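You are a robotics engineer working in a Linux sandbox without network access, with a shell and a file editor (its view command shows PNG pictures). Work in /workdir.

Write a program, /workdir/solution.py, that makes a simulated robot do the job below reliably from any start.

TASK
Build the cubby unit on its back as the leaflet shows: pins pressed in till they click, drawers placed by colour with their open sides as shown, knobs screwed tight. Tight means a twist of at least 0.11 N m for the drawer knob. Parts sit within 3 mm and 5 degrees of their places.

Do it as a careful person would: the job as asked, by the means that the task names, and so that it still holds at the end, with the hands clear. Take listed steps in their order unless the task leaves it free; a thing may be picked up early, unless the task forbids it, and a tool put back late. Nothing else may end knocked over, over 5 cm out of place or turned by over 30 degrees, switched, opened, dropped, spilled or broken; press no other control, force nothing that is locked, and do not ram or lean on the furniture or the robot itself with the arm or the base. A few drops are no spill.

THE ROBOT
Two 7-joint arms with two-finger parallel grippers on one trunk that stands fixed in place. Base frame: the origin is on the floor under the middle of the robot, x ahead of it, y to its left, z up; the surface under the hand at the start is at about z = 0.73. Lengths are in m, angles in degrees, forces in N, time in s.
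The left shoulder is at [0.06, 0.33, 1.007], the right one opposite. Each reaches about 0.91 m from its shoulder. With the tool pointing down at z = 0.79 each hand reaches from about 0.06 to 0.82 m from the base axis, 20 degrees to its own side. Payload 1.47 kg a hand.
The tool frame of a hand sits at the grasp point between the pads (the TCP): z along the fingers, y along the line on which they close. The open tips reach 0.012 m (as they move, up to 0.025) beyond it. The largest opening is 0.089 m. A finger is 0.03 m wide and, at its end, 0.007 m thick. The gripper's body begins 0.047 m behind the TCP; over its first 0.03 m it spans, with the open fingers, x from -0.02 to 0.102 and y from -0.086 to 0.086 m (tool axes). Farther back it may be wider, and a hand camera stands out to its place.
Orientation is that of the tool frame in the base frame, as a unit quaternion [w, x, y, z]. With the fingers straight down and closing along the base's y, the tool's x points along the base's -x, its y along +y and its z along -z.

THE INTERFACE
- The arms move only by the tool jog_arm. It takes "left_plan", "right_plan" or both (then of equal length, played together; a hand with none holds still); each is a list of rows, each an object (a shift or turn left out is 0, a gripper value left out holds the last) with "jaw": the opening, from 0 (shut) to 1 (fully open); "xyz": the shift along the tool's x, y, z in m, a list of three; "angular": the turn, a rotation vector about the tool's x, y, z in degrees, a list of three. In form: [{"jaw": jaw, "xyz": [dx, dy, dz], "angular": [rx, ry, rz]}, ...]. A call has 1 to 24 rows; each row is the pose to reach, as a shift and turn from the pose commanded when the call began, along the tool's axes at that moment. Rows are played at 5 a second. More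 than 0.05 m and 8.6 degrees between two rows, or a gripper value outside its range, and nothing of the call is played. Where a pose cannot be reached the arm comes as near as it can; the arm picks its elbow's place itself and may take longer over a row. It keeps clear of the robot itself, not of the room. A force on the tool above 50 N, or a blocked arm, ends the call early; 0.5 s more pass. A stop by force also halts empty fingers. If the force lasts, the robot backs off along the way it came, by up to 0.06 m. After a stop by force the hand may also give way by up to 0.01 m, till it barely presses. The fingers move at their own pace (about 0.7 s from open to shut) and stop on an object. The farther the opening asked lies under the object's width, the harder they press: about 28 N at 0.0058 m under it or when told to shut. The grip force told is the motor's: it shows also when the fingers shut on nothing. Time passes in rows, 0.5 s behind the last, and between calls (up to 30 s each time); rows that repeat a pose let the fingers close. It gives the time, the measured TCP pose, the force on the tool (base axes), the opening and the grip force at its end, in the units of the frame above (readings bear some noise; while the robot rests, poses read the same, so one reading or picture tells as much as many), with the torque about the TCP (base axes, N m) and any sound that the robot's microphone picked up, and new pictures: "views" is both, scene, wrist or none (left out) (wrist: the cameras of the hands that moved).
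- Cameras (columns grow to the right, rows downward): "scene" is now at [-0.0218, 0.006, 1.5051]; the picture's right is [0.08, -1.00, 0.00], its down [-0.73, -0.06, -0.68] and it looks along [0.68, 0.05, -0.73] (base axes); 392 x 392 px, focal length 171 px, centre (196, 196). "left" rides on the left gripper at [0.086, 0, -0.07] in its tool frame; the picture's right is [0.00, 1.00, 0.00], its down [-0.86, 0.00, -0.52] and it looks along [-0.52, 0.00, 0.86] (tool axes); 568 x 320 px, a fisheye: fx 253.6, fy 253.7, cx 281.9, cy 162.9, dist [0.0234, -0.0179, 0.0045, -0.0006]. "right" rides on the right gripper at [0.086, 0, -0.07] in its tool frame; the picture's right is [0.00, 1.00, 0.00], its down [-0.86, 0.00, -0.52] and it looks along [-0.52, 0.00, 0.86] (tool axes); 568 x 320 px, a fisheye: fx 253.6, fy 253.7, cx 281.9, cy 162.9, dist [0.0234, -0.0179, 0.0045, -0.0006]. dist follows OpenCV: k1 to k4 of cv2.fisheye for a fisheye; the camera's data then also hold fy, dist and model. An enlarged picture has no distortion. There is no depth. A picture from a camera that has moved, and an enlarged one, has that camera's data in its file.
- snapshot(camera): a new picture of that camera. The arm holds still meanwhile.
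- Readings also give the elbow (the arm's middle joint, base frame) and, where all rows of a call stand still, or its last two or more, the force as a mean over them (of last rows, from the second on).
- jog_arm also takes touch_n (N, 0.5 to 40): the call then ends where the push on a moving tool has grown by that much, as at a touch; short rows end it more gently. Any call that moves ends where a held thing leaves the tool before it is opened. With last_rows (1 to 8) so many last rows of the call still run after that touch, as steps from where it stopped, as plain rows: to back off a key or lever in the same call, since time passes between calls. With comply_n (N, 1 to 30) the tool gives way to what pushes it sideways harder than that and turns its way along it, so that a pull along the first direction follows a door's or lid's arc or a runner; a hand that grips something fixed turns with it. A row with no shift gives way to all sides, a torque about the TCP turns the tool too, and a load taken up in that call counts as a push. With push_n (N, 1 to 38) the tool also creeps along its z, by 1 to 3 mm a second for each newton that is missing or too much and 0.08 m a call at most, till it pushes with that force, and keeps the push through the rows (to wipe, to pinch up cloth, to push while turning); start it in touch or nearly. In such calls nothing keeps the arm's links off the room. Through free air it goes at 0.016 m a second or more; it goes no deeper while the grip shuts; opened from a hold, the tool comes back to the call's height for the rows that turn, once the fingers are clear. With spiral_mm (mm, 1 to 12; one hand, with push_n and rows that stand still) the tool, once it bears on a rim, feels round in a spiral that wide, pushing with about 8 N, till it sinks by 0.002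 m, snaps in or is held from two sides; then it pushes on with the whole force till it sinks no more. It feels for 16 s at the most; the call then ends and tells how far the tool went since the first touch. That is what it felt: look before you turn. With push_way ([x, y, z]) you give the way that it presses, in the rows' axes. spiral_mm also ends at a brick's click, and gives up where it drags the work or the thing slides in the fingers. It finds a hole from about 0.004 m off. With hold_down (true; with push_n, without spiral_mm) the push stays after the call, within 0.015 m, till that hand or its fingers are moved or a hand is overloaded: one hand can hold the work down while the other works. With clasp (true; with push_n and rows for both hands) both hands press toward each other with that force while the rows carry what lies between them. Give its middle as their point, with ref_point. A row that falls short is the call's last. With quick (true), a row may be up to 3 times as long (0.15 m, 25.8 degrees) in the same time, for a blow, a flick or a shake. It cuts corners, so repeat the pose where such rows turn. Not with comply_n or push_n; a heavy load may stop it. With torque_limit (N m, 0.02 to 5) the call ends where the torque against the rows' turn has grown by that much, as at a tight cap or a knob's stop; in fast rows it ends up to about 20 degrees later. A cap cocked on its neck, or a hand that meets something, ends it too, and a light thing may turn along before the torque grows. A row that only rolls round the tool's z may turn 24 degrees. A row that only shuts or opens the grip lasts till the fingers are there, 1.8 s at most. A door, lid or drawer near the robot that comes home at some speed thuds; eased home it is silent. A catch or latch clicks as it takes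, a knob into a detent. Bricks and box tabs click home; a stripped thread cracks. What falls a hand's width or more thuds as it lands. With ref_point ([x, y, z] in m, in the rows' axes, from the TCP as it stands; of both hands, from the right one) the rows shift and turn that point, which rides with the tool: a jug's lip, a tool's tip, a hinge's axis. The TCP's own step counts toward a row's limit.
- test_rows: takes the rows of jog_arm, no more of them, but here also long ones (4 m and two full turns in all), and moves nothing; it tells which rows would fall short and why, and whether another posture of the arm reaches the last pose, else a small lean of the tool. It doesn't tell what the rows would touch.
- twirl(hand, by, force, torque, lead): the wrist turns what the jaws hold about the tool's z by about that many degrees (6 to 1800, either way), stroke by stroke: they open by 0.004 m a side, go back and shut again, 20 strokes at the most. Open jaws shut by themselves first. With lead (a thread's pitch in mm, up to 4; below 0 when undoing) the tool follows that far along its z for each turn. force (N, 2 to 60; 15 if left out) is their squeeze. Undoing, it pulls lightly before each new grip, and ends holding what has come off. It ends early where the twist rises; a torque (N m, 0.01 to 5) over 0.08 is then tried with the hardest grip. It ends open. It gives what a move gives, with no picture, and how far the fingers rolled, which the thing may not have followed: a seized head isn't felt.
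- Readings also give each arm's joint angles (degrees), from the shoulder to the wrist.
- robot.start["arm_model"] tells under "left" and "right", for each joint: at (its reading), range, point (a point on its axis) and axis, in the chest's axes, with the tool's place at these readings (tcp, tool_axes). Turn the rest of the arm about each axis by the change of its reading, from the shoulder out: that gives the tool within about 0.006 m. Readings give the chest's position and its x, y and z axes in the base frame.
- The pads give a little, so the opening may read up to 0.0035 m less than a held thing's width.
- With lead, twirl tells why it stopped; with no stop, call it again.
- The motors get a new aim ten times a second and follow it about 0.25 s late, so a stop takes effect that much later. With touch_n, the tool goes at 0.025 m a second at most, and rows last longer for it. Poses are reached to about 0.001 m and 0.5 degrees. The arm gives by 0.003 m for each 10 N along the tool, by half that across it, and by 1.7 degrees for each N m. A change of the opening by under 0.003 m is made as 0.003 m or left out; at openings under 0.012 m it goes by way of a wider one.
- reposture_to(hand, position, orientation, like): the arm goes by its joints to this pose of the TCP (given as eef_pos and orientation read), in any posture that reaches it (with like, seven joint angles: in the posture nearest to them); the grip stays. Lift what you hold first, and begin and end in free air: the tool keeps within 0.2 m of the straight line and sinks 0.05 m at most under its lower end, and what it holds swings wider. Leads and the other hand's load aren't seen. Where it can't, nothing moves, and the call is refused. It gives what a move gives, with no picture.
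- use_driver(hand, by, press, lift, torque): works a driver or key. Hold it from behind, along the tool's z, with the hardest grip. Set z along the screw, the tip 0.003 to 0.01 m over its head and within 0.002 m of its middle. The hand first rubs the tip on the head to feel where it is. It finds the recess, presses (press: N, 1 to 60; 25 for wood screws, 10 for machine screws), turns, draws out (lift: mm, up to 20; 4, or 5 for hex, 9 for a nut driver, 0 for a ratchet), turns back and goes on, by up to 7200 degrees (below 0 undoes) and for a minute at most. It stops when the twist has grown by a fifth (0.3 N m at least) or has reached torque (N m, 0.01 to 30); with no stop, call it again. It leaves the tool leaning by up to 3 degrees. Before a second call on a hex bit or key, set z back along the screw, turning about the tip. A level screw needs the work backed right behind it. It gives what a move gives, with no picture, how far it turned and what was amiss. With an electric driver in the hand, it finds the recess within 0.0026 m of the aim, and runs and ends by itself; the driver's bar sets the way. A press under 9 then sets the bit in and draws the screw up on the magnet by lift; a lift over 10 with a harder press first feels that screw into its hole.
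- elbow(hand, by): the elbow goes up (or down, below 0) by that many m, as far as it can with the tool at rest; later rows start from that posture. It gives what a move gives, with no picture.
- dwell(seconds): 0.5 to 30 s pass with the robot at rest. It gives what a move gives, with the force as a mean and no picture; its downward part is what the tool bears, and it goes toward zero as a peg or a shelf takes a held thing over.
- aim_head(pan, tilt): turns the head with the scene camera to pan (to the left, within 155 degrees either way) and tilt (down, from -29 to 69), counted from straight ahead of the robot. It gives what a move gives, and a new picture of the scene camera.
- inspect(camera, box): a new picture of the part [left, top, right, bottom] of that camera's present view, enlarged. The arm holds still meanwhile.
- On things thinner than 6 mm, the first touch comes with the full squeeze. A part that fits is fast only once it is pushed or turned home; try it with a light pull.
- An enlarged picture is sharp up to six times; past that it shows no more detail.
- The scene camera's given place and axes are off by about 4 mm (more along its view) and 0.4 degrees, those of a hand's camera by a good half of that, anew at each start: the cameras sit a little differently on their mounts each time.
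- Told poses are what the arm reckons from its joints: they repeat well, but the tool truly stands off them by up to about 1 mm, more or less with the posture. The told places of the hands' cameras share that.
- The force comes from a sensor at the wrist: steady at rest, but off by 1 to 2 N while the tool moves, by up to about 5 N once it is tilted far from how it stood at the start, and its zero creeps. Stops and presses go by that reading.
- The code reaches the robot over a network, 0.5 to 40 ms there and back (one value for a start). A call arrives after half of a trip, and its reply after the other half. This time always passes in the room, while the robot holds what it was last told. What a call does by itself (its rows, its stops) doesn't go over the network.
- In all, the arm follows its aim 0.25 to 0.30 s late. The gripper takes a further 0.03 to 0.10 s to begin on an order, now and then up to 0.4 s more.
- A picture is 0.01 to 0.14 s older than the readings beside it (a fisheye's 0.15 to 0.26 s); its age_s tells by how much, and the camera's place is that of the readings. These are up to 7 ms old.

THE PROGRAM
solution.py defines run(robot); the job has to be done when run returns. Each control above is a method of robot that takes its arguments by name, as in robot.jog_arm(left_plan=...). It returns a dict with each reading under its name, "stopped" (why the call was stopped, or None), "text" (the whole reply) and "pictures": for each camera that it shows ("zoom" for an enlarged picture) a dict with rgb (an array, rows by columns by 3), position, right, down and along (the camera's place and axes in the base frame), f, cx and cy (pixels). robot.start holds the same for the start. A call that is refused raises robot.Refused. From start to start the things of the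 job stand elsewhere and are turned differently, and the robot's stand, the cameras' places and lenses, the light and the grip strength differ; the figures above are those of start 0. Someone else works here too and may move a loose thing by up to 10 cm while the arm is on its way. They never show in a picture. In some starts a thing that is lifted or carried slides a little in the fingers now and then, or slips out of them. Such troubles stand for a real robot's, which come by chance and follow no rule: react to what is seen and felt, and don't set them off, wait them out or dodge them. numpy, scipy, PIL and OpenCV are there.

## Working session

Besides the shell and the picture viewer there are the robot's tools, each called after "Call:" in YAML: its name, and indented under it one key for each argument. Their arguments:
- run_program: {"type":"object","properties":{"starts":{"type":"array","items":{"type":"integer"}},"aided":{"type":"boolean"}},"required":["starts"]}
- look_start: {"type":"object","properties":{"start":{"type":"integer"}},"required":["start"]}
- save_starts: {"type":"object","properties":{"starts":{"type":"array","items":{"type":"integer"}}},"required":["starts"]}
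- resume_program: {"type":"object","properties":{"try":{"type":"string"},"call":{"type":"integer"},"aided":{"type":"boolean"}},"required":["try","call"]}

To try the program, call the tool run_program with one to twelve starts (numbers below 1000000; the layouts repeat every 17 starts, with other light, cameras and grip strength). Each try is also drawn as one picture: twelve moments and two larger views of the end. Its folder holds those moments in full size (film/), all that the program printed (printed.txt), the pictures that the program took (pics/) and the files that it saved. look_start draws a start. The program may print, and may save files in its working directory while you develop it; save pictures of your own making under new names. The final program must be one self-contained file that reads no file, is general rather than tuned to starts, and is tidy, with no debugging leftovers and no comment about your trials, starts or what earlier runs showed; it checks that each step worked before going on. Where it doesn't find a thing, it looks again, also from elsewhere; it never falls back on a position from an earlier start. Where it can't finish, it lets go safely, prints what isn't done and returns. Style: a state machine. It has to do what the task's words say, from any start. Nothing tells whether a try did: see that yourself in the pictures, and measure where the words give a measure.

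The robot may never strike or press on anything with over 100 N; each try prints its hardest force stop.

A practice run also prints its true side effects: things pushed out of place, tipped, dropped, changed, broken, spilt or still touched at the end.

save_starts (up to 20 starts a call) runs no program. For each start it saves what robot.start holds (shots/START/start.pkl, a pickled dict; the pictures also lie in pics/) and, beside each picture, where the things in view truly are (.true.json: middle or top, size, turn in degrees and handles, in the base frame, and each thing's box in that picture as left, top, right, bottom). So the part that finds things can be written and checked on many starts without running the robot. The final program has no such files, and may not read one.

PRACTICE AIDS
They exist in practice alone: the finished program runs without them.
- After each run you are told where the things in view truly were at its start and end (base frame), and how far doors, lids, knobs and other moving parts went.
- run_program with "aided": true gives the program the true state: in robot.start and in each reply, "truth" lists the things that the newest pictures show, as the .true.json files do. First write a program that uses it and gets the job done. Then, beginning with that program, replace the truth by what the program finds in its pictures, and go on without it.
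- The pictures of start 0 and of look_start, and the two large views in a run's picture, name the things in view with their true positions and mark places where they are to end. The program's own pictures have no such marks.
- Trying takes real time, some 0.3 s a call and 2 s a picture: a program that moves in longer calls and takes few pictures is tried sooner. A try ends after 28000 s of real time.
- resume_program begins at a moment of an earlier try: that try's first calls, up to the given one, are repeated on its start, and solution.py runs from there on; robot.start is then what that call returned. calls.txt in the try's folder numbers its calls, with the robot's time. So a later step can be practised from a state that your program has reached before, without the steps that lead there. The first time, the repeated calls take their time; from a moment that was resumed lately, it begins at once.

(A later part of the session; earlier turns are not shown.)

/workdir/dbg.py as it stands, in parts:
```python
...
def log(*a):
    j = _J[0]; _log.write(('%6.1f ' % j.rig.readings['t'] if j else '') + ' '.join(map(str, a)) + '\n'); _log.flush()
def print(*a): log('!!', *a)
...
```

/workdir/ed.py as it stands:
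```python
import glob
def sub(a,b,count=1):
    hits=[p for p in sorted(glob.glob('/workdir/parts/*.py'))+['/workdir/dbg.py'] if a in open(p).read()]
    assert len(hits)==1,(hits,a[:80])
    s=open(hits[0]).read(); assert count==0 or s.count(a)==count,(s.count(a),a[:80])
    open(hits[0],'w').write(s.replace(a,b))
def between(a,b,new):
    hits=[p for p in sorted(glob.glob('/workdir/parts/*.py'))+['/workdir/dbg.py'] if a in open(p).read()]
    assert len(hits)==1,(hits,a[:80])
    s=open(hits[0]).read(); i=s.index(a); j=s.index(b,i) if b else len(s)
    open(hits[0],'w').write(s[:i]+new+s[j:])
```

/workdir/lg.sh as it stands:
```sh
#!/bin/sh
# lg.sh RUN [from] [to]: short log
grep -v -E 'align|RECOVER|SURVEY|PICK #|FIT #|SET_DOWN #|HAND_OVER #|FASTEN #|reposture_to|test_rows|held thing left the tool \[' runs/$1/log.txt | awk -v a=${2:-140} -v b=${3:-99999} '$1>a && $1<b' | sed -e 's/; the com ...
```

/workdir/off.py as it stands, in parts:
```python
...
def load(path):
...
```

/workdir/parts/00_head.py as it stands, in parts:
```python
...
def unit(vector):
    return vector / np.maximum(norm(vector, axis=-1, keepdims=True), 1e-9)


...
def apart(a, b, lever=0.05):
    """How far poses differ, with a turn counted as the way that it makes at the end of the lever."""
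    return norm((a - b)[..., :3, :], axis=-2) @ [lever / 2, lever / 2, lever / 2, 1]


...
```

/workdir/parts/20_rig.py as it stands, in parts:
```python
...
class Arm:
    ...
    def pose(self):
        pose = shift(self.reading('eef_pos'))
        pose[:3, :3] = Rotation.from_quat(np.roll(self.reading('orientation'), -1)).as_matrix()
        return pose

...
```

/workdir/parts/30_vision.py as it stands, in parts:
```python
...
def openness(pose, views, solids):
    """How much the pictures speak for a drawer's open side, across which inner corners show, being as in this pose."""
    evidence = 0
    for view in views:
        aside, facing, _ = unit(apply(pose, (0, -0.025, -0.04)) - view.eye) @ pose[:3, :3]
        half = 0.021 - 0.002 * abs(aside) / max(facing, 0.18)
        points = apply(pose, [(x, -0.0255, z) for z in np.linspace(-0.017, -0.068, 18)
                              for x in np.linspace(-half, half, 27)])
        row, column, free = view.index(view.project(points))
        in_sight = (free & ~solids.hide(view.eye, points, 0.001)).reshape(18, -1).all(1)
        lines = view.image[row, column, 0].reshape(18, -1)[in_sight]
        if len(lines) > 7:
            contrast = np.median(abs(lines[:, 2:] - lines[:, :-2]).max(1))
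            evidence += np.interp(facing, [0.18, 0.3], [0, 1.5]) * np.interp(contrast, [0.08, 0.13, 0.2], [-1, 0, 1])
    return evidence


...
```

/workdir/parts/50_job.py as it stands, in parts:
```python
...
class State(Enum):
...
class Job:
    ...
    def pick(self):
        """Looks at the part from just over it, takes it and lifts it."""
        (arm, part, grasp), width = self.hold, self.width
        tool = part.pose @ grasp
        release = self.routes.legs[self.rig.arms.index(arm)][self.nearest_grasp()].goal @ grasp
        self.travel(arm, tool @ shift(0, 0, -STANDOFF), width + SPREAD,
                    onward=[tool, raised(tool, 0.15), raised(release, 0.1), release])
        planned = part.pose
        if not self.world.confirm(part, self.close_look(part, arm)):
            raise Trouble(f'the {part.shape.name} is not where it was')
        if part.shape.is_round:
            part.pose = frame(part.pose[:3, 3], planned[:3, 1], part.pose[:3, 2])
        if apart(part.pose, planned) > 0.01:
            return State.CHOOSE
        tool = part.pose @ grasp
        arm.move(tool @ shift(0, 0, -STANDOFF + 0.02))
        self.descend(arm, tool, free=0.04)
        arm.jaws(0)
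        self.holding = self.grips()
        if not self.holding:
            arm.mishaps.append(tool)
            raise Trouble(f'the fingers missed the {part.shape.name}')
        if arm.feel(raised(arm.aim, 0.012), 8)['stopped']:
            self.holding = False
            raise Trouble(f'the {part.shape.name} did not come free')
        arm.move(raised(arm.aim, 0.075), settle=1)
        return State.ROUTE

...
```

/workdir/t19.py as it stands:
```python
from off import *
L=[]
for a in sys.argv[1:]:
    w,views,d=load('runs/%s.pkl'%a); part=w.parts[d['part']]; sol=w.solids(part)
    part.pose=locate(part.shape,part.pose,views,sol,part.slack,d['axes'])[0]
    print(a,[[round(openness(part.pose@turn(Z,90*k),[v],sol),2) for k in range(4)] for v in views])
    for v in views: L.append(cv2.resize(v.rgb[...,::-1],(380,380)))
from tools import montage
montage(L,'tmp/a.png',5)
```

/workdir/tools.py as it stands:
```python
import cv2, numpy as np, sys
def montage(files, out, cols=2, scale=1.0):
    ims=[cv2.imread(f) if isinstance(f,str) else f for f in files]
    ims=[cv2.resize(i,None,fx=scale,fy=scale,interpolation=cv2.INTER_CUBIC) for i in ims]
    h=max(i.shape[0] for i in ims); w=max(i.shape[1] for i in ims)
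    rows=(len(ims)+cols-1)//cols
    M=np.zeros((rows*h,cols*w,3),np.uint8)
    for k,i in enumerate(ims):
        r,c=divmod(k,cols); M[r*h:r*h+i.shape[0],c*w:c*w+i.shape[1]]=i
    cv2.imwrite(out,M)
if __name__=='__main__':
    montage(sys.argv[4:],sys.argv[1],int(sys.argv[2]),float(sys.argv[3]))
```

View /workdir/tmp/a.png

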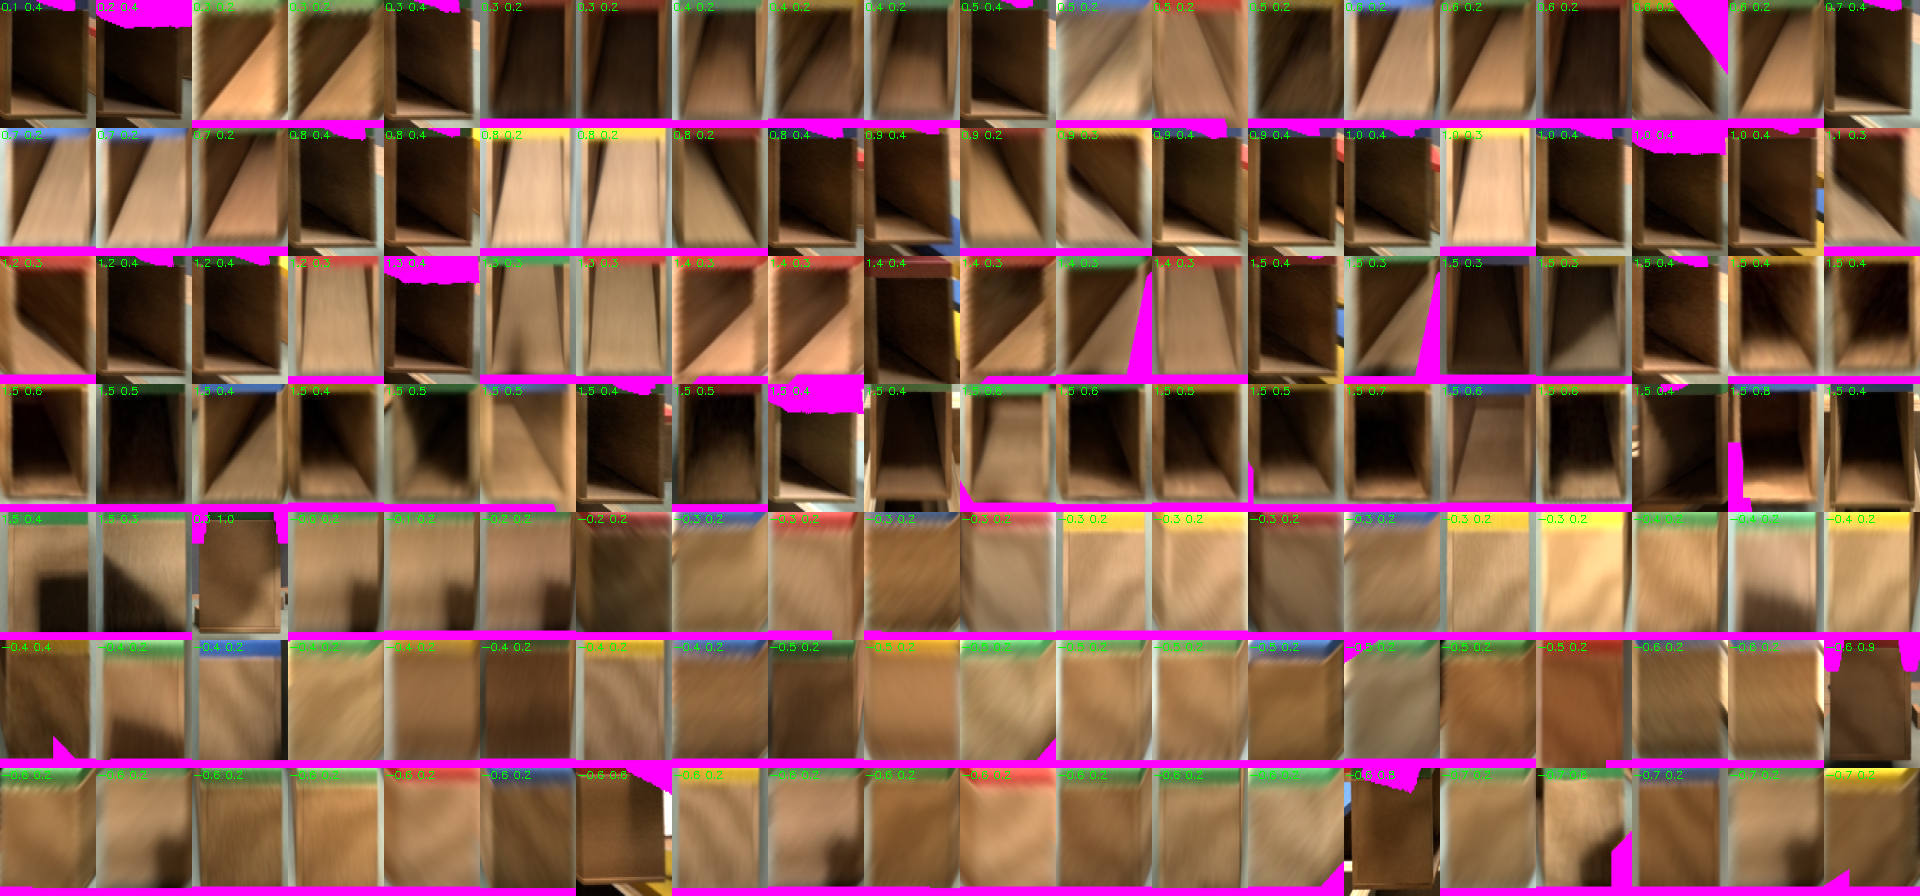

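```bash
cd /workdir && cat > t28.py <<'E'
from off import *
from scipy.optimize import minimize
R=[r for r in pickle.load(open('tmp/sides_u.pkl','rb')) if r['facing']>.2]
xs=np.arange(-0.030,0.0301,0.0005); zs=np.arange(-0.004,-0.0841,-0.001)
def feats(r,H=0.021):
    aside,facing,_=unit(np.array([0,-.025,-.04])-r['eye'])
    half=H-0.002*abs(aside)/max(facing,.18)
    xi=np.rint((np.linspace(-half,half,27)+.03)/.0005).astype(int); zi=np.rint((-.004-np.linspace(-.017,-.068,18))/.001).astype(int)
    im=r['im'][np.ix_(zi,xi)][...,0]; rows=r['free'][np.ix_(zi,xi)].all(1)
    if rows.sum()<8: return None
    top=im[:7][rows[:7]] if rows[:7].sum()>2 else im[rows][:3]
    im=im[rows]
    g=lambda a:abs(a[:,2:]-a[:,:-2]).max(1)+.01
    mx=g(im)
    return dict(med=np.log(np.median(mx)),p25=np.log(np.percentile(mx,25)),p15=np.log(np.percentile(mx,15)),top=np.log(np.median(g(top))),meanlog=np.log(mx).mean(),
                topdark=r['wood'][0]-np.percentile(top,20),drop=np.percentile(im,90)-np.percentile(top,15),ldrop=np.log(np.percentile(im,90)-np.percentile(top,15)+.03),fac=facing)
for H in (.021,.0225):
    F=[(feats(r,H),r) for r in R]; F=[(f,r) for f,r in F if f]; y=np.array([r['open'] for f,r in F])*2-1
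    for keys in (['med'],['p25'],['p15'],['top'],['meanlog'],['ldrop'],['med','top'],['med','ldrop'],['med','drop'],['p25','ldrop'],['meanlog','ldrop'],['top','ldrop'],['med','topdark'],['meanlog','topdark']):
        A=np.array([[f[k] for k in keys]+[1] for f,r in F]); wt=np.where(y>0,2.5,1)
        res=minimize(lambda w:(wt*np.logaddexp(0,-y*(A@w))).sum()+.05*(w[:-1]**2).sum(),np.zeros(A.shape[1])); s=A@res.x
        print(H,keys,'loss %.1f'%res.fun,'miss',((s<0)&(y>0)).sum(),((s>0)&(y<0)).sum(),'of',len(y),np.round(res.x,2).tolist(),'worst',np.sort(s[y>0])[:5],np.sort(s[y<0])[::-1][:5])
E
python3 t28.py
```

```text
0.021 ['med'] loss 29.5 miss 0 3 of 970 [10.19, 20.48] worst [0.1 0.5 0.9 0.9 1.8] [ 6.7  3.8  1.2 -0.4 -0.5]
0.021 ['p25'] loss 39.6 miss 4 4 of 970 [12.51, 28.68] worst [-1.1 -0.4 -0.3 -0.2  0. ] [ 3.8  1.1  0.9  0.7 -0.4]
0.021 ['p15'] loss 52.4 miss 5 3 of 970 [12.44, 29.8] worst [-2.1 -1.9 -1.1 -0.4 -0.2] [ 3.   1.3  0.3 -0.1 -0.2]
0.021 ['top'] loss 99.4 miss 9 13 of 970 [8.69, 19.39] worst [-2.9 -2.1 -2.  -1.4 -1.1] [5.5 3.8 2.5 2.2 1.9]
0.021 ['meanlog'] loss 21.1 miss 1 2 of 970 [9.74, 18.73] worst [-0.9  1.4  2.1  2.5  2.8] [ 4.4  2.7 -0.1 -1.  -1.3]
0.021 ['ldrop'] loss 35.0 miss 3 7 of 970 [10.22, 10.57] worst [-0.5 -0.3 -0.2  0.7  0.8] [4.2 2.1 2.1 0.6 0.4]
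0.021 ['med', 'top'] loss 28.1 miss 0 4 of 970 [8.94, 2.36, 23.05] worst [0.2 0.3 0.3 1.2 1.3] [ 5.2  2.6  1.9  1.  -0.2]
0.021 ['med', 'ldrop'] loss 12.7 miss 0 2 of 970 [6.3, 7.18, 19.25] worst [1.1 1.7 2.2 2.5 2.6] [ 1.9  0.7 -0.3 -1.2 -1.9]
0.021 ['med', 'drop'] loss 20.2 miss 0 4 of 970 [7.2, 9.36, 10.82] worst [1.2 1.3 1.6 1.7 2.2] [ 3.1  0.8  0.8  0.2 -2. ]
0.021 ['p25', 'ldrop'] loss 13.7 miss 1 2 of 970 [7.03, 6.44, 22.0] worst [-0.6  1.9  2.1  3.   3.1] [ 1.2  0.  -0.  -1.5 -1.7]
0.021 ['meanlog', 'ldrop'] loss 9.6 miss 0 1 of 970 [6.99, 6.1, 19.06] worst [1.6 1.9 2.2 2.2 2.9] [ 0.9 -0.4 -0.9 -1.  -2.1]
0.021 ['top', 'ldrop'] loss 25.9 miss 1 6 of 970 [3.01, 8.56, 14.93] worst [-0.8  0.1  0.9  1.1  2.1] [4.8 0.8 0.5 0.5 0.5]
0.021 ['med', 'topdark'] loss 14.6 miss 1 1 of 970 [7.87, 5.63, 9.46] worst [-1.1  2.1  2.1  2.9  2.9] [ 1.4 -0.2 -0.7 -1.1 -1.9]
0.021 ['meanlog', 'topdark'] loss 14.3 miss 1 1 of 970 [7.83, 4.3, 10.61] worst [-1.6  2.1  2.9  3.   3.1] [ 1.2 -0.3 -0.6 -1.2 -2. ]
0.0225 ['med'] loss 38.1 miss 1 6 of 968 [11.15, 21.24] worst [-0.   0.2  0.2  0.7  0.9] [7.3 3.4 0.7 0.6 0.4]
0.0225 ['p25'] loss 40.6 miss 2 4 of 968 [12.49, 26.83] worst [-2.2 -1.1  0.1  0.9  1.1] [ 2.8  1.1  0.5  0.2 -0.2]
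0.0225 ['p15'] loss 51.8 miss 4 5 of 968 [11.87, 26.75] worst [-2.9 -2.5 -0.7 -0.5  0.4] [2.2 1.1 0.5 0.5 0.1]
0.0225 ['top'] loss 114.2 miss 9 25 of 968 [8.41, 17.36] worst [-3.5 -3.3 -1.4 -0.9 -0.7] [3.9 2.5 2.5 2.  2. ]
0.0225 ['meanlog'] loss 22.5 miss 1 2 of 968 [10.68, 19.44] worst [-0.9  1.3  1.6  2.2  2.2] [ 4.   2.5 -0.5 -1.1 -1.3]
0.0225 ['ldrop'] loss 28.0 miss 0 4 of 968 [11.1, 10.77] worst [0.4 0.8 0.9 1.  1.1] [ 4.   2.   1.5  0.9 -0.3]
0.0225 ['med', 'top'] loss 37.4 miss 1 7 of 968 [10.47, 1.63, 23.23] worst [-0.   0.1  0.2  0.6  0.6] [5.9 2.6 1.  1.  0.7]
0.0225 ['med', 'ldrop'] loss 13.0 miss 0 3 of 968 [6.03, 7.51, 18.34] worst [1.  1.2 2.4 2.6 2.8] [ 1.4  0.8  0.5 -1.  -2.2]
0.0225 ['med', 'drop'] loss 21.5 miss 0 4 of 968 [7.07, 10.64, 9.35] worst [1.1 1.2 1.7 1.8 1.9] [ 3.   0.3  0.3  0.1 -1.7]
0.0225 ['p25', 'ldrop'] loss 14.5 miss 1 3 of 968 [6.17, 6.83, 19.72] worst [-0.7  1.9  2.3  2.6  3.1] [ 1.7  0.7  0.2 -1.5 -2. ]
0.0225 ['meanlog', 'ldrop'] loss 9.5 miss 0 1 of 968 [7.05, 6.17, 18.5] worst [1.6 2.  2.  2.2 3. ] [ 0.5 -0.2 -0.9 -0.9 -2. ]
0.0225 ['top', 'ldrop'] loss 23.0 miss 1 4 of 968 [2.69, 8.98, 14.03] worst [-0.6  0.5  1.   1.   2.4] [ 4.2  1.1  0.9  0.2 -0.4]
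0.0225 ['med', 'topdark'] loss 15.4 miss 1 1 of 968 [8.34, 6.01, 9.15] worst [-1.   2.   2.1  2.2  2.9] [ 1.5 -1.  -1.3 -1.4 -1.5]
0.0225 ['meanlog', 'topdark'] loss 14.3 miss 1 1 of 968 [8.22, 4.57, 10.23] worst [-1.7  2.   2.6  2.9  3.2] [ 0.6 -0.6 -1.1 -1.6 -1.9]
```

```bash
cd /workdir && python3 - <<'E'
from ed import *
sub('''    """How much the pictures speak for a drawer's open side, across which inner corners show, being as in this pose."""
''','''    """How much the pictures speak for a drawer's open side being as in this pose.

    Inner corners show all along an open side, and it is dark under the front; a shadow comes up from the foot.
    """
''')
sub('''            contrast = np.median(abs(lines[:, 2:] - lines[:, :-2]).max(1))
            evidence += np.interp(facing, [0.18, 0.3], [0, 1.5]) * np.interp(contrast, [0.08, 0.13, 0.2], [-1, 0, 1])
''','''            contrast = np.exp(np.log(abs(lines[:, 2:] - lines[:, :-2]).max(1) + 0.01).mean())
            gloom = np.percentile(lines, 90) - np.percentile(lines[:len(lines) // 3 + 1], 15) + 0.03
            verdict = np.interp(contrast * gloom, [0.03, 0.06, 0.13], [-1, 0, 1])
            evidence += np.interp(facing, [0.18, 0.3], [0, 1.5]) * verdict
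''')
sub('''        if apart(part.pose, planned) > 0.01:
            return State.CHOOSE
''','''        if apart(part.pose, planned) > 0.01:
            if self.step.goes > 4:
                arm.mishaps.append(tool)
            return State.CHOOSE
''')
E
cat > t29.py <<'E'
from off import *
R=[r for r in pickle.load(open('tmp/sides_u.pkl','rb')) if r['facing']>.2]
O=[];C=[]
for r in R:
    aside,facing,_=unit(np.array([0,-.025,-.04])-r['eye'])
    half=.021-0.002*abs(aside)/max(facing,.18)
    xi=np.rint((np.linspace(-half,half,27)+.03)/.0005).astype(int); zi=np.rint((-.004-np.linspace(-.017,-.068,18))/.001).astype(int)
    lines=r['im'][np.ix_(zi,xi)][...,0][r['free'][np.ix_(zi,xi)].all(1)]
    if len(lines)>7:
        contrast = np.exp(np.log(abs(lines[:, 2:] - lines[:, :-2]).max(1) + 0.01).mean())
        gloom = np.percentile(lines, 90) - np.percentile(lines[:len(lines) // 3 + 1], 15) + 0.03
        (O if r['open'] else C).append(contrast*gloom)
print(np.sort(O)[:12].round(3).tolist()); print(np.sort(C)[::-1][:12].round(3).tolist())
E
python3 t29.py;  python3 t19.py 026_start46/c096 026_start46/c097; for s in 40 41 42 45 48; do echo "== $s"; grep -n '!!' runs/026_start$s/log.txt | cut -c1-200; done
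```

```text
[0.07199999690055847, 0.07900000363588333, 0.07999999821186066, 0.07999999821186066, 0.09200000017881393, 0.09600000083446503, 0.10000000149011612, 0.10000000149011612, 0.10100000351667404, 0.1080000028014183, 0.10899999737739563, 0.10999999940395355]
[0.0689999982714653, 0.050999999046325684, 0.050999999046325684, 0.04699999839067459, 0.04500000178813934, 0.03999999910593033, 0.03799999877810478, 0.03700000047683716, 0.035999998450279236, 0.035999998450279236, 0.032999999821186066, 0.03099999949336052]
026_start46/c096 [[0.0, 0.0, -0.34, 0.0]]
026_start46/c097 [[0.0, 0.0, 1.5, 0.0]]
== 40
162: 597.0 !! PICK: the fingers met something on their way
173: 626.1 !! PICK: the green drawer is not where it was
290:1490.9 !! The cubby unit is built.
== 41
238:1099.3 !! FIT: the right hand fell short
279:1508.7 !! The cubby unit is built.
== 42
200: 766.9 !! SET_DOWN: the red drawer is held otherwise than planned
291:1578.1 !! The cubby unit is built.
== 45
200: 734.6 !! SET_DOWN: the red drawer is held otherwise than planned
286:1530.5 !! The cubby unit is built.
== 48
239:1107.7 !! PICK: the fingers missed the knob
279:1486.3 !! The cubby unit is built.
```

```bash
cd /workdir && export W=200; echo == 40; ./lg.sh 026_start40 560 670;  echo == 41; ./lg.sh 026_start41 1060 1160; echo == 42; ./lg.sh 026_start42 700 830; echo == 45;  ./lg.sh 026_start45 680 790; echo == 48; ./lg.sh 026_start48 1080 1150
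```

```text
== 40
 570.6 leg FIT [-32. -33.3 70. ] y0 t0.0 0.0
 587.6 STEP 12 green drawer right [ 7.8 -205.9 68.2] y83 t0.1 lean 15 roll -8 g [ 0. -4.7 8.1] w53 FIT 4.2
 597.0 #436 jog_arm {'touch_n': 10} stopped in row 8 (right hand): touch [] tcp [ 17.1 -206.1 86.3] w66.7
 597.0 !! PICK: the fingers met something on their way
 613.9 update [96, 97, 98, 99] [ 8.5 -205.5 19.9] y-0 t0.1 missing {}
 613.9 + green drawer 0.52 [ -17.4 -222.2 68.3] y82 t0.1 ERR[ 0.4 -0.3 0.7] ty82.0 tt0
 613.9 STEP 12 green drawer right [ -17.4 -222.2 68.3] y82 t0.1 lean 0 roll -97 g [-18. 0. 12.6] w50 FIT 0.8
 619.7 STEP 12 green drawer right [ -17.5 -222.7 68.3] y-8 t0.1 lean 0 roll 81 g [0. 0. 8.7] w53 FIT 1.4
 626.1 confirm green drawer [101] False 0.23>0.23 d [0. 0. 0.] rot 0.0 [ -17.5 -222.7 68.3] y-8 t0.1 ERR[ 0.3 -0.8 0.7] ty82.0 tt0 [0.0, -0.31, -3.19, -1.8]
 626.1 !! PICK: the green drawer is not where it was
 638.6 update [102, 103, 104, 105] [ -17.5 -222.7 19.9] y-0 t0.1 missing {}
 638.6 + green drawer 0.54 [ -17.5 -222. 68.3] y82 t0.1 ERR[ 0.3 -0.1 0.7] ty82.0 tt0
 638.6 STEP 12 green drawer right [ -17.5 -222. 68.3] y82 t0.1 lean 0 roll -97 g [-18. 0. 12.6] w50 FIT 0.8
 652.2 leg FIT [-32. -66.7 88. ] y-90 t0.0 0.8
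 662.4 confirm green drawer [107, 108] False 0.18>0.18 d [0. 0. 0.] rot 0.0 [-32.2 -66.1 179.5] y-90 t0.2 ERR[-0.1 0.2 0.1] ty-90.0 tt0 [0.0, -2.98, -1.49, -0.4]
 662.4 confirm green drawer [107, 108] True 0.18>0.20 d [-0.3 -0.3 -1.1] rot 0.9 [-32.5 -66.4 178.5] y-90 t0.7 ERR[-0.3 -0.7 -1. ] ty-90.0 tt0 [0.0, -1.81, -0.92, -3.34]
== 41
1067.8 #588 twirl {'by': 720, 'lead': 1.0, 'torque': 0.16} the twist at the wrist rose to the torque asked for [] tcp [ 31. -67. 111.6] w35.3
1069.8 STEP 18 knob right [ -72.9 -236.3 9.9] y0 t0.0 lean 0 roll -107 g [ 0. 0. 14.9] w24 FIT 0.2
1084.3 leg FIT [ 32. 0. 102.] y-180 t0.0 0.2
1094.5 confirm knob [122, 123] False 0.16>0.16 d [0. 0. 0.] rot 0.0 [ 32.4 0.2 141.2] y-180 t0.0 ERR[ 0.6 -1.2 -0.6] ty-124.0 tt0
1094.5 confirm knob [122, 123] True 0.16>0.32 d [ 0.4 -14.6 4.6] rot 15.0 [ 32.9 -14.4 145.8] y-83 t15.0 ERR[ 0.8 -14.3 4.7] ty-124.0 tt0
1096.5 confirm knob [124, 125] False 0.18>0.18 d [0. 0. 0.] rot 0.0 [ 32.5 0.3 116.5] y-83 t0.2 ERR[ -0.5 -11.2 7.7] ty-125.0 tt15
1096.5 confirm knob [124, 125] True 0.18>0.33 d [-0.7 25.3 18. ] rot 5.8 [ 31.7 25.6 134.5] y95 t5.6 ERR[-1.2 13.5 26. ] ty-125.0 tt15
1099.3 !! FIT: the right hand fell short
1101.7 leg SET_DOWN [ 20. -200. 10.1] y30 t0.0 8.1
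1112.8 confirm knob [126, 127] True 0.08>0.28 d [ -1.4 -0.2 -16.3] rot 5.9 [ 19.2 -201.6 22. ] y33 t6.8 ERR[-4.3 -1.4 -2.6] ty168.0 tt25
1115.9 #625 jog_arm {'touch_n': 4} stopped in row 6 (right hand): touch [] tcp [ 13.6 -203.9 14.5] w23.2
1118.1 STEP 18 knob right [ 19.7 -200.4 10.1] y0 t0.0 lean 0 roll -108 g [ 0. 0. 14.9] w24 FIT 0.2
1129.8 leg FIT [ 32.9 1.1 102. ] y30 t0.0 0.2
1138.8 #644 jog_arm {'touch_n': 4} stopped in row 5 (right hand): touch [] tcp [ 33.6 -0.2 122.5] w23.6
== 42
 705.8 STEP 14 yellow drawer right [ 44.8 -354.1 68.3] y65 t0.1 lean 0 roll -116 g [-18. 0. 12.6] w50 FIT 0.8
 722.6 leg FIT [32. 0. 88.] y-90 t0.0 0.8
 744.2 STEP 15 red drawer right [ 240.3 -300.1 2.9] y103 t90.0 lean 0 roll -25 g [ 36.6 0. -74. ] w50 SET_DOWN 15.6
 764.0 leg SET_DOWN [ 80. -260. 14.9] y61 t90.0 15.6
 766.9 !! SET_DOWN: the red drawer is held otherwise than planned
 770.6 leg SET_DOWN [ 11.7 -311.7 15. ] y135 t90.0 18.2
 784.4 #545 jog_arm {'touch_n': 4} stopped in row 7 (right hand): touch [] tcp [ 63.5 -363.2 51.6] w50.0
 787.0 STEP 15 red drawer left [ 12.3 -311.7 14.9] y-77 t90.1 lean 60 roll 12 g [-27.3 0. 10.1] w50 FIT 4.0
 808.5 leg FIT [ 32. 66.7 102. ] y-90 t0.0 4.0
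 822.3 #568 jog_arm {'touch_n': 8} stopped in row 8 (left hand): touch [] tcp [ 32.2 93.4 154.1] w50.0
 823.5 confirm red drawer [122, 123] True 0.22>0.41 d [-0.8 1.6 3.2] rot 7.5 [ 31.6 68.5 159.7] y-91 t7.5 ERR[-0.1 0. -1.8] ty-90.0 tt8 [0.0, -5.57, -2.49, -5.79]
== 45
 697.0 leg SET_DOWN [-160. 220. 12.8] y180 t90.0 19.2
 705.6 #519 jog_arm {'touch_n': 4} stopped in row 7 (right hand): touch [] tcp [-160. 144.8 48.2] w50.5
 707.7 STEP 15 red drawer left [-159.2 220.2 12.8] y180 t90.0 lean 45 roll -101 g [ 0. 12.9 3.4] w53 SET_DOWN 10.2
 726.6 leg SET_DOWN [-140. 380. 67.7] y30 t0.0 10.2
 734.6 !! SET_DOWN: the red drawer is held otherwise than planned
 737.4 leg SET_DOWN [-140. 380. 67.7] y-60 t0.0 10.2
 742.6 #544 jog_arm {'touch_n': 4} stopped in row 7 (left hand): touch [] tcp [-146.1 390.5 69.4] w49.9
 744.8 STEP 15 red drawer left [-140.1 379.4 67.6] y-60 t0.1 lean 0 roll 23 g [0. 0. 8.7] w53 FIT 1.6
 756.1 leg FIT [ 32. 66.7 102. ] y-90 t0.0 1.6
 770.0 STEP 16 knob right [ -72.8 -370.3 10. ] y-0 t0.0 lean 0 roll -55 g [ 0. 0. 14.9] w24 FIT 0.2
 784.2 leg FIT [-32. -66.7 102. ] y-0 t0.0 0.2
== 48
1094.4 #610 twirl {'by': 720, 'lead': 1.0, 'torque': 0.16} the twist at the wrist rose to the torque asked for [] tcp [ 32.3 -67.9 111.6] w35.3
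1096.8 STEP 18 knob right [ -95. -251.9 10.3] y0 t0.1 lean 0 roll -94 g [ 0. 0. 14.9] w24 FIT 0.2
1107.7 !! PICK: the fingers missed the knob
1128.0 update [131, 132, 133, 134] [ -95.6 -252. 19.9] y0 t0.1 missing {}
1128.0 + knob 0.52 [ -50.4 -163.9 10.3] y0 t0.1 ERR[0.2 0.1 0.1] ty-88.0 tt0
1128.0 STEP 18 knob right [-128.4 -205.7 10.2] y0 t0.1 lean 0 roll -11 g [0. 0. 8.9] w24 FIT 0.7
1139.8 leg FIT [ 32. 0. 102.] y90 t0.1 0.7
1146.8 confirm knob [136, 137] True 0.20>0.29 d [ 0. -1. 0.8] rot 0.8 [ 32.2 0.9 141.9] y0 t0.9 ERR[ 0.5 -0.2 -0. ] ty147.0 tt0
1149.9 #656 jog_arm {'touch_n': 4} stopped in row 5 (right hand): touch [] tcp [ 32.1 1.4 116.6] w23.5
```

```bash
cd /workdir && cat t13.py; grep -E 'confirm red' runs/026_start42/log.txt | cut -c1-200 | head; grep -E '\+ red|confirm red' runs/026_start45/log.txt | cut -c1-200 | head -12;  python3 t13.py 026_start40:100 026_start40:101 026_start40:107 026_start40:108 026_start41:122 026_start41:123 026_start41:124 026_start41:125
```

```text
from off import *
from tools import montage
L=[]
for a in sys.argv[1:]:
    run,n=a.split(':')
    p=pickle.load(open('runs/%s/v%03d.pkl'%(run,int(n)),'rb'))[0]
    im=cv2.imdecode(p['rgb'],1)[...,::-1].copy(); print(a,im.shape,p['f'])
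    L.append(cv2.resize(im,(480,480),interpolation=cv2.INTER_AREA))
montage(L,'tmp/a.png',4)
 755.8   confirm red drawer [114] True 0.54>0.61 d [ 0.3 -0.6  0. ] rot 0.2 [ 240.6 -300.7    2.9] y111 t90.0 ERR[-4.2  0.6  0.7] ty132.0 tt90 [0.0, -4.63, -0.76, -0.32]
 766.9   confirm red drawer [115, 116] True 0.48>0.58 d [-0.2 -0.1  1.1] rot 1.6 [  79.7 -259.5   45.4] y-86 t88.6 ERR[-0.3  0.5  0.3] ty53.0 tt90 [0.0, -1.56, -1.25, -3.9]
 780.9   confirm red drawer [117, 118] True 0.58>0.58 d [ 0.1 -0.5 -0.5] rot 0.1 [  12.4 -312.6   44.8] y-2 t90.0 ERR[ 4.  -4.  -0.4] ty-47.0 tt92 [0.0, -1.02, -0.62, -3.76]
 800.4   confirm red drawer [119] True 0.56>0.67 d [-1.8  1.4  0. ] rot 0.1 [  10.5 -310.3   14.9] y-76 t90.1 ERR[ 3.1 -3.5  0.7] ty-89.0 tt90 [0.0, -1.14, -0.31, -3.75]
 818.4   confirm red drawer [120, 121] True 0.28>0.38 d [0.6 0.6 0.2] rot 2.7 [ 31.7  67.9 180.3] y-90 t2.6 ERR[ 0.2  1.3 -2.4] ty-90.0 tt4 [0.0, -3.94, -1.72, -4.95]
 823.5   confirm red drawer [122, 123] True 0.22>0.41 d [-0.8  1.6  3.2] rot 7.5 [ 31.6  68.5 159.7] y-91 t7.5 ERR[-0.1  0.  -1.8] ty-90.0 tt8 [0.0, -5.57, -2.49, -5.79]
 825.3   confirm red drawer [124, 125] True 0.40>0.43 d [-0.1 -1.1 -0.1] rot 0.1 [ 32.9  66.3 156.6] y-90 t0.2 ERR[-0.4 -0.2 -0.7] ty-90.0 tt0 [0.0, -6.22, -2.86, -6.27]
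 833.7   confirm red drawer [126, 127] True 0.51>0.58 d [-0.6  0.4 -0.8] rot 0.9 [31.5 67.1 79.2] y-90 t0.9 ERR[-0.2 -2.5 -0.2] ty-90.0 tt0 [0.0, -6.22, -2.86, -6.27]
1388.0   confirm red drawer [144, 145] True 0.43>0.43 d [ 0.1 -0.3 -0. ] rot 0.0 [32.1 66.4 80. ] y-90 t0.0 ERR[-0.1 -1.8  0.8] ty-90.0 tt0 [0.0, -6.22, -2.86, -6.27]
 124.3     + red drawer 0.54 [ 243.7 -304.     2.5] y90 t90.0 ERR[0.4 0.8 0.6] ty-123.0 tt90
 687.7   confirm red drawer [110] True 0.53>0.57 d [-0.4 -0.7 -0.1] rot 0.1 [ 242.2 -305.1    2.5] y90 t90.0 ERR[-0.  -0.   0.5] ty-123.0 tt90 [0.0, -1.19, -4.82, -0.81]
 702.4   confirm red drawer [111, 112] True 0.39>0.49 d [ 0.6 -1.5 -0.7] rot 0.4 [-159.6  217.9   41.7] y180 t90.5 ERR[-0.3 -1.  -1.4] ty-152.0 tt90 [0.0, -1.83, -5.16, -0.21]
 718.9   confirm red drawer [113] True 0.51>0.54 d [-0.4 -0.8 -0. ] rot 0.1 [-159.6  219.4   12.8] y180 t90.0 ERR[-0.3 -1.4 -0.7] ty-127.0 tt90 [0.0, -0.81, -3.45, -0.0]
 734.6   confirm red drawer [114, 115] True 0.31>0.32 d [ 0.9 -0.5  1.1] rot 0.7 [-138.9  379.8   98.5] y-60 t0.9 ERR[ 1.7  0.2 -0.6] ty-60.0 tt1 [0.0, -1.38, -1.95, -4.42]
 739.5   confirm red drawer [116, 117] True 0.32>0.37 d [-1.3  0.6  0.4] rot 0.2 [-141.5  381.    98.1] y-60 t0.4 ERR[ 0.8  0.6 -0.8] ty-60.0 tt1 [0.0, -2.37, -2.49, -4.69]
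 748.4   confirm red drawer [118] True 0.60>0.63 d [-0.2 -0.7 -0. ] rot 0.0 [-140.2  378.7   67.6] y-60 t0.1 ERR[ 0.8 -0.6  0.8] ty-60.0 tt0 [0.0, -1.83, -2.74, -2.99]
 762.0   confirm red drawer [119, 120] True 0.41>0.43 d [-0.3 -0.5 -0.2] rot 0.0 [ 30.3  66.6 179.6] y-90 t0.3 ERR[0.6 0.2 0.4] ty-90.0 tt0 [0.0, -3.92, -4.39, -3.16]
 770.0   confirm red drawer [121, 122] True 0.50>0.53 d [ 0.2 -0.  -0.5] rot 0.1 [32.2 66.7 79.5] y-90 t0.1 ERR[1.6 0.1 0.3] ty-90.0 tt0 [0.0, -3.92, -4.39, -3.16]
1336.3   confirm red drawer [139, 140] True 0.33>0.34 d [ 0.3 -0.5 -0. ] rot 0.0 [32.3 66.1 80. ] y-90 t0.0 ERR[ 1.1 -0.5  1. ] ty-90.0 tt0 [0.0, -3.92, -4.39, -3.16]
1340.3   confirm red drawer [141, 142] True 0.32>0.33 d [ 0.  -0.3 -0. ] rot 0.0 [32.3 65.8 80. ] y-90 t0.0 ERR[ 1.  -0.8  1. ] ty-90.0 tt0 [0.0, -3.92, -4.39, -3.16]
026_start40:100 (568, 568, 3) 589.5
026_start40:101 (568, 568, 3) 546.8
026_start40:107 (568, 568, 3) 502.2
026_start40:108 (568, 568, 3) 1026.6
026_start41:122 (568, 568, 3) 378.8
026_start41:123 (568, 568, 3) 881.5
026_start41:124 (568, 568, 3) 378.9
026_start41:125 (568, 568, 3) 898.4
```

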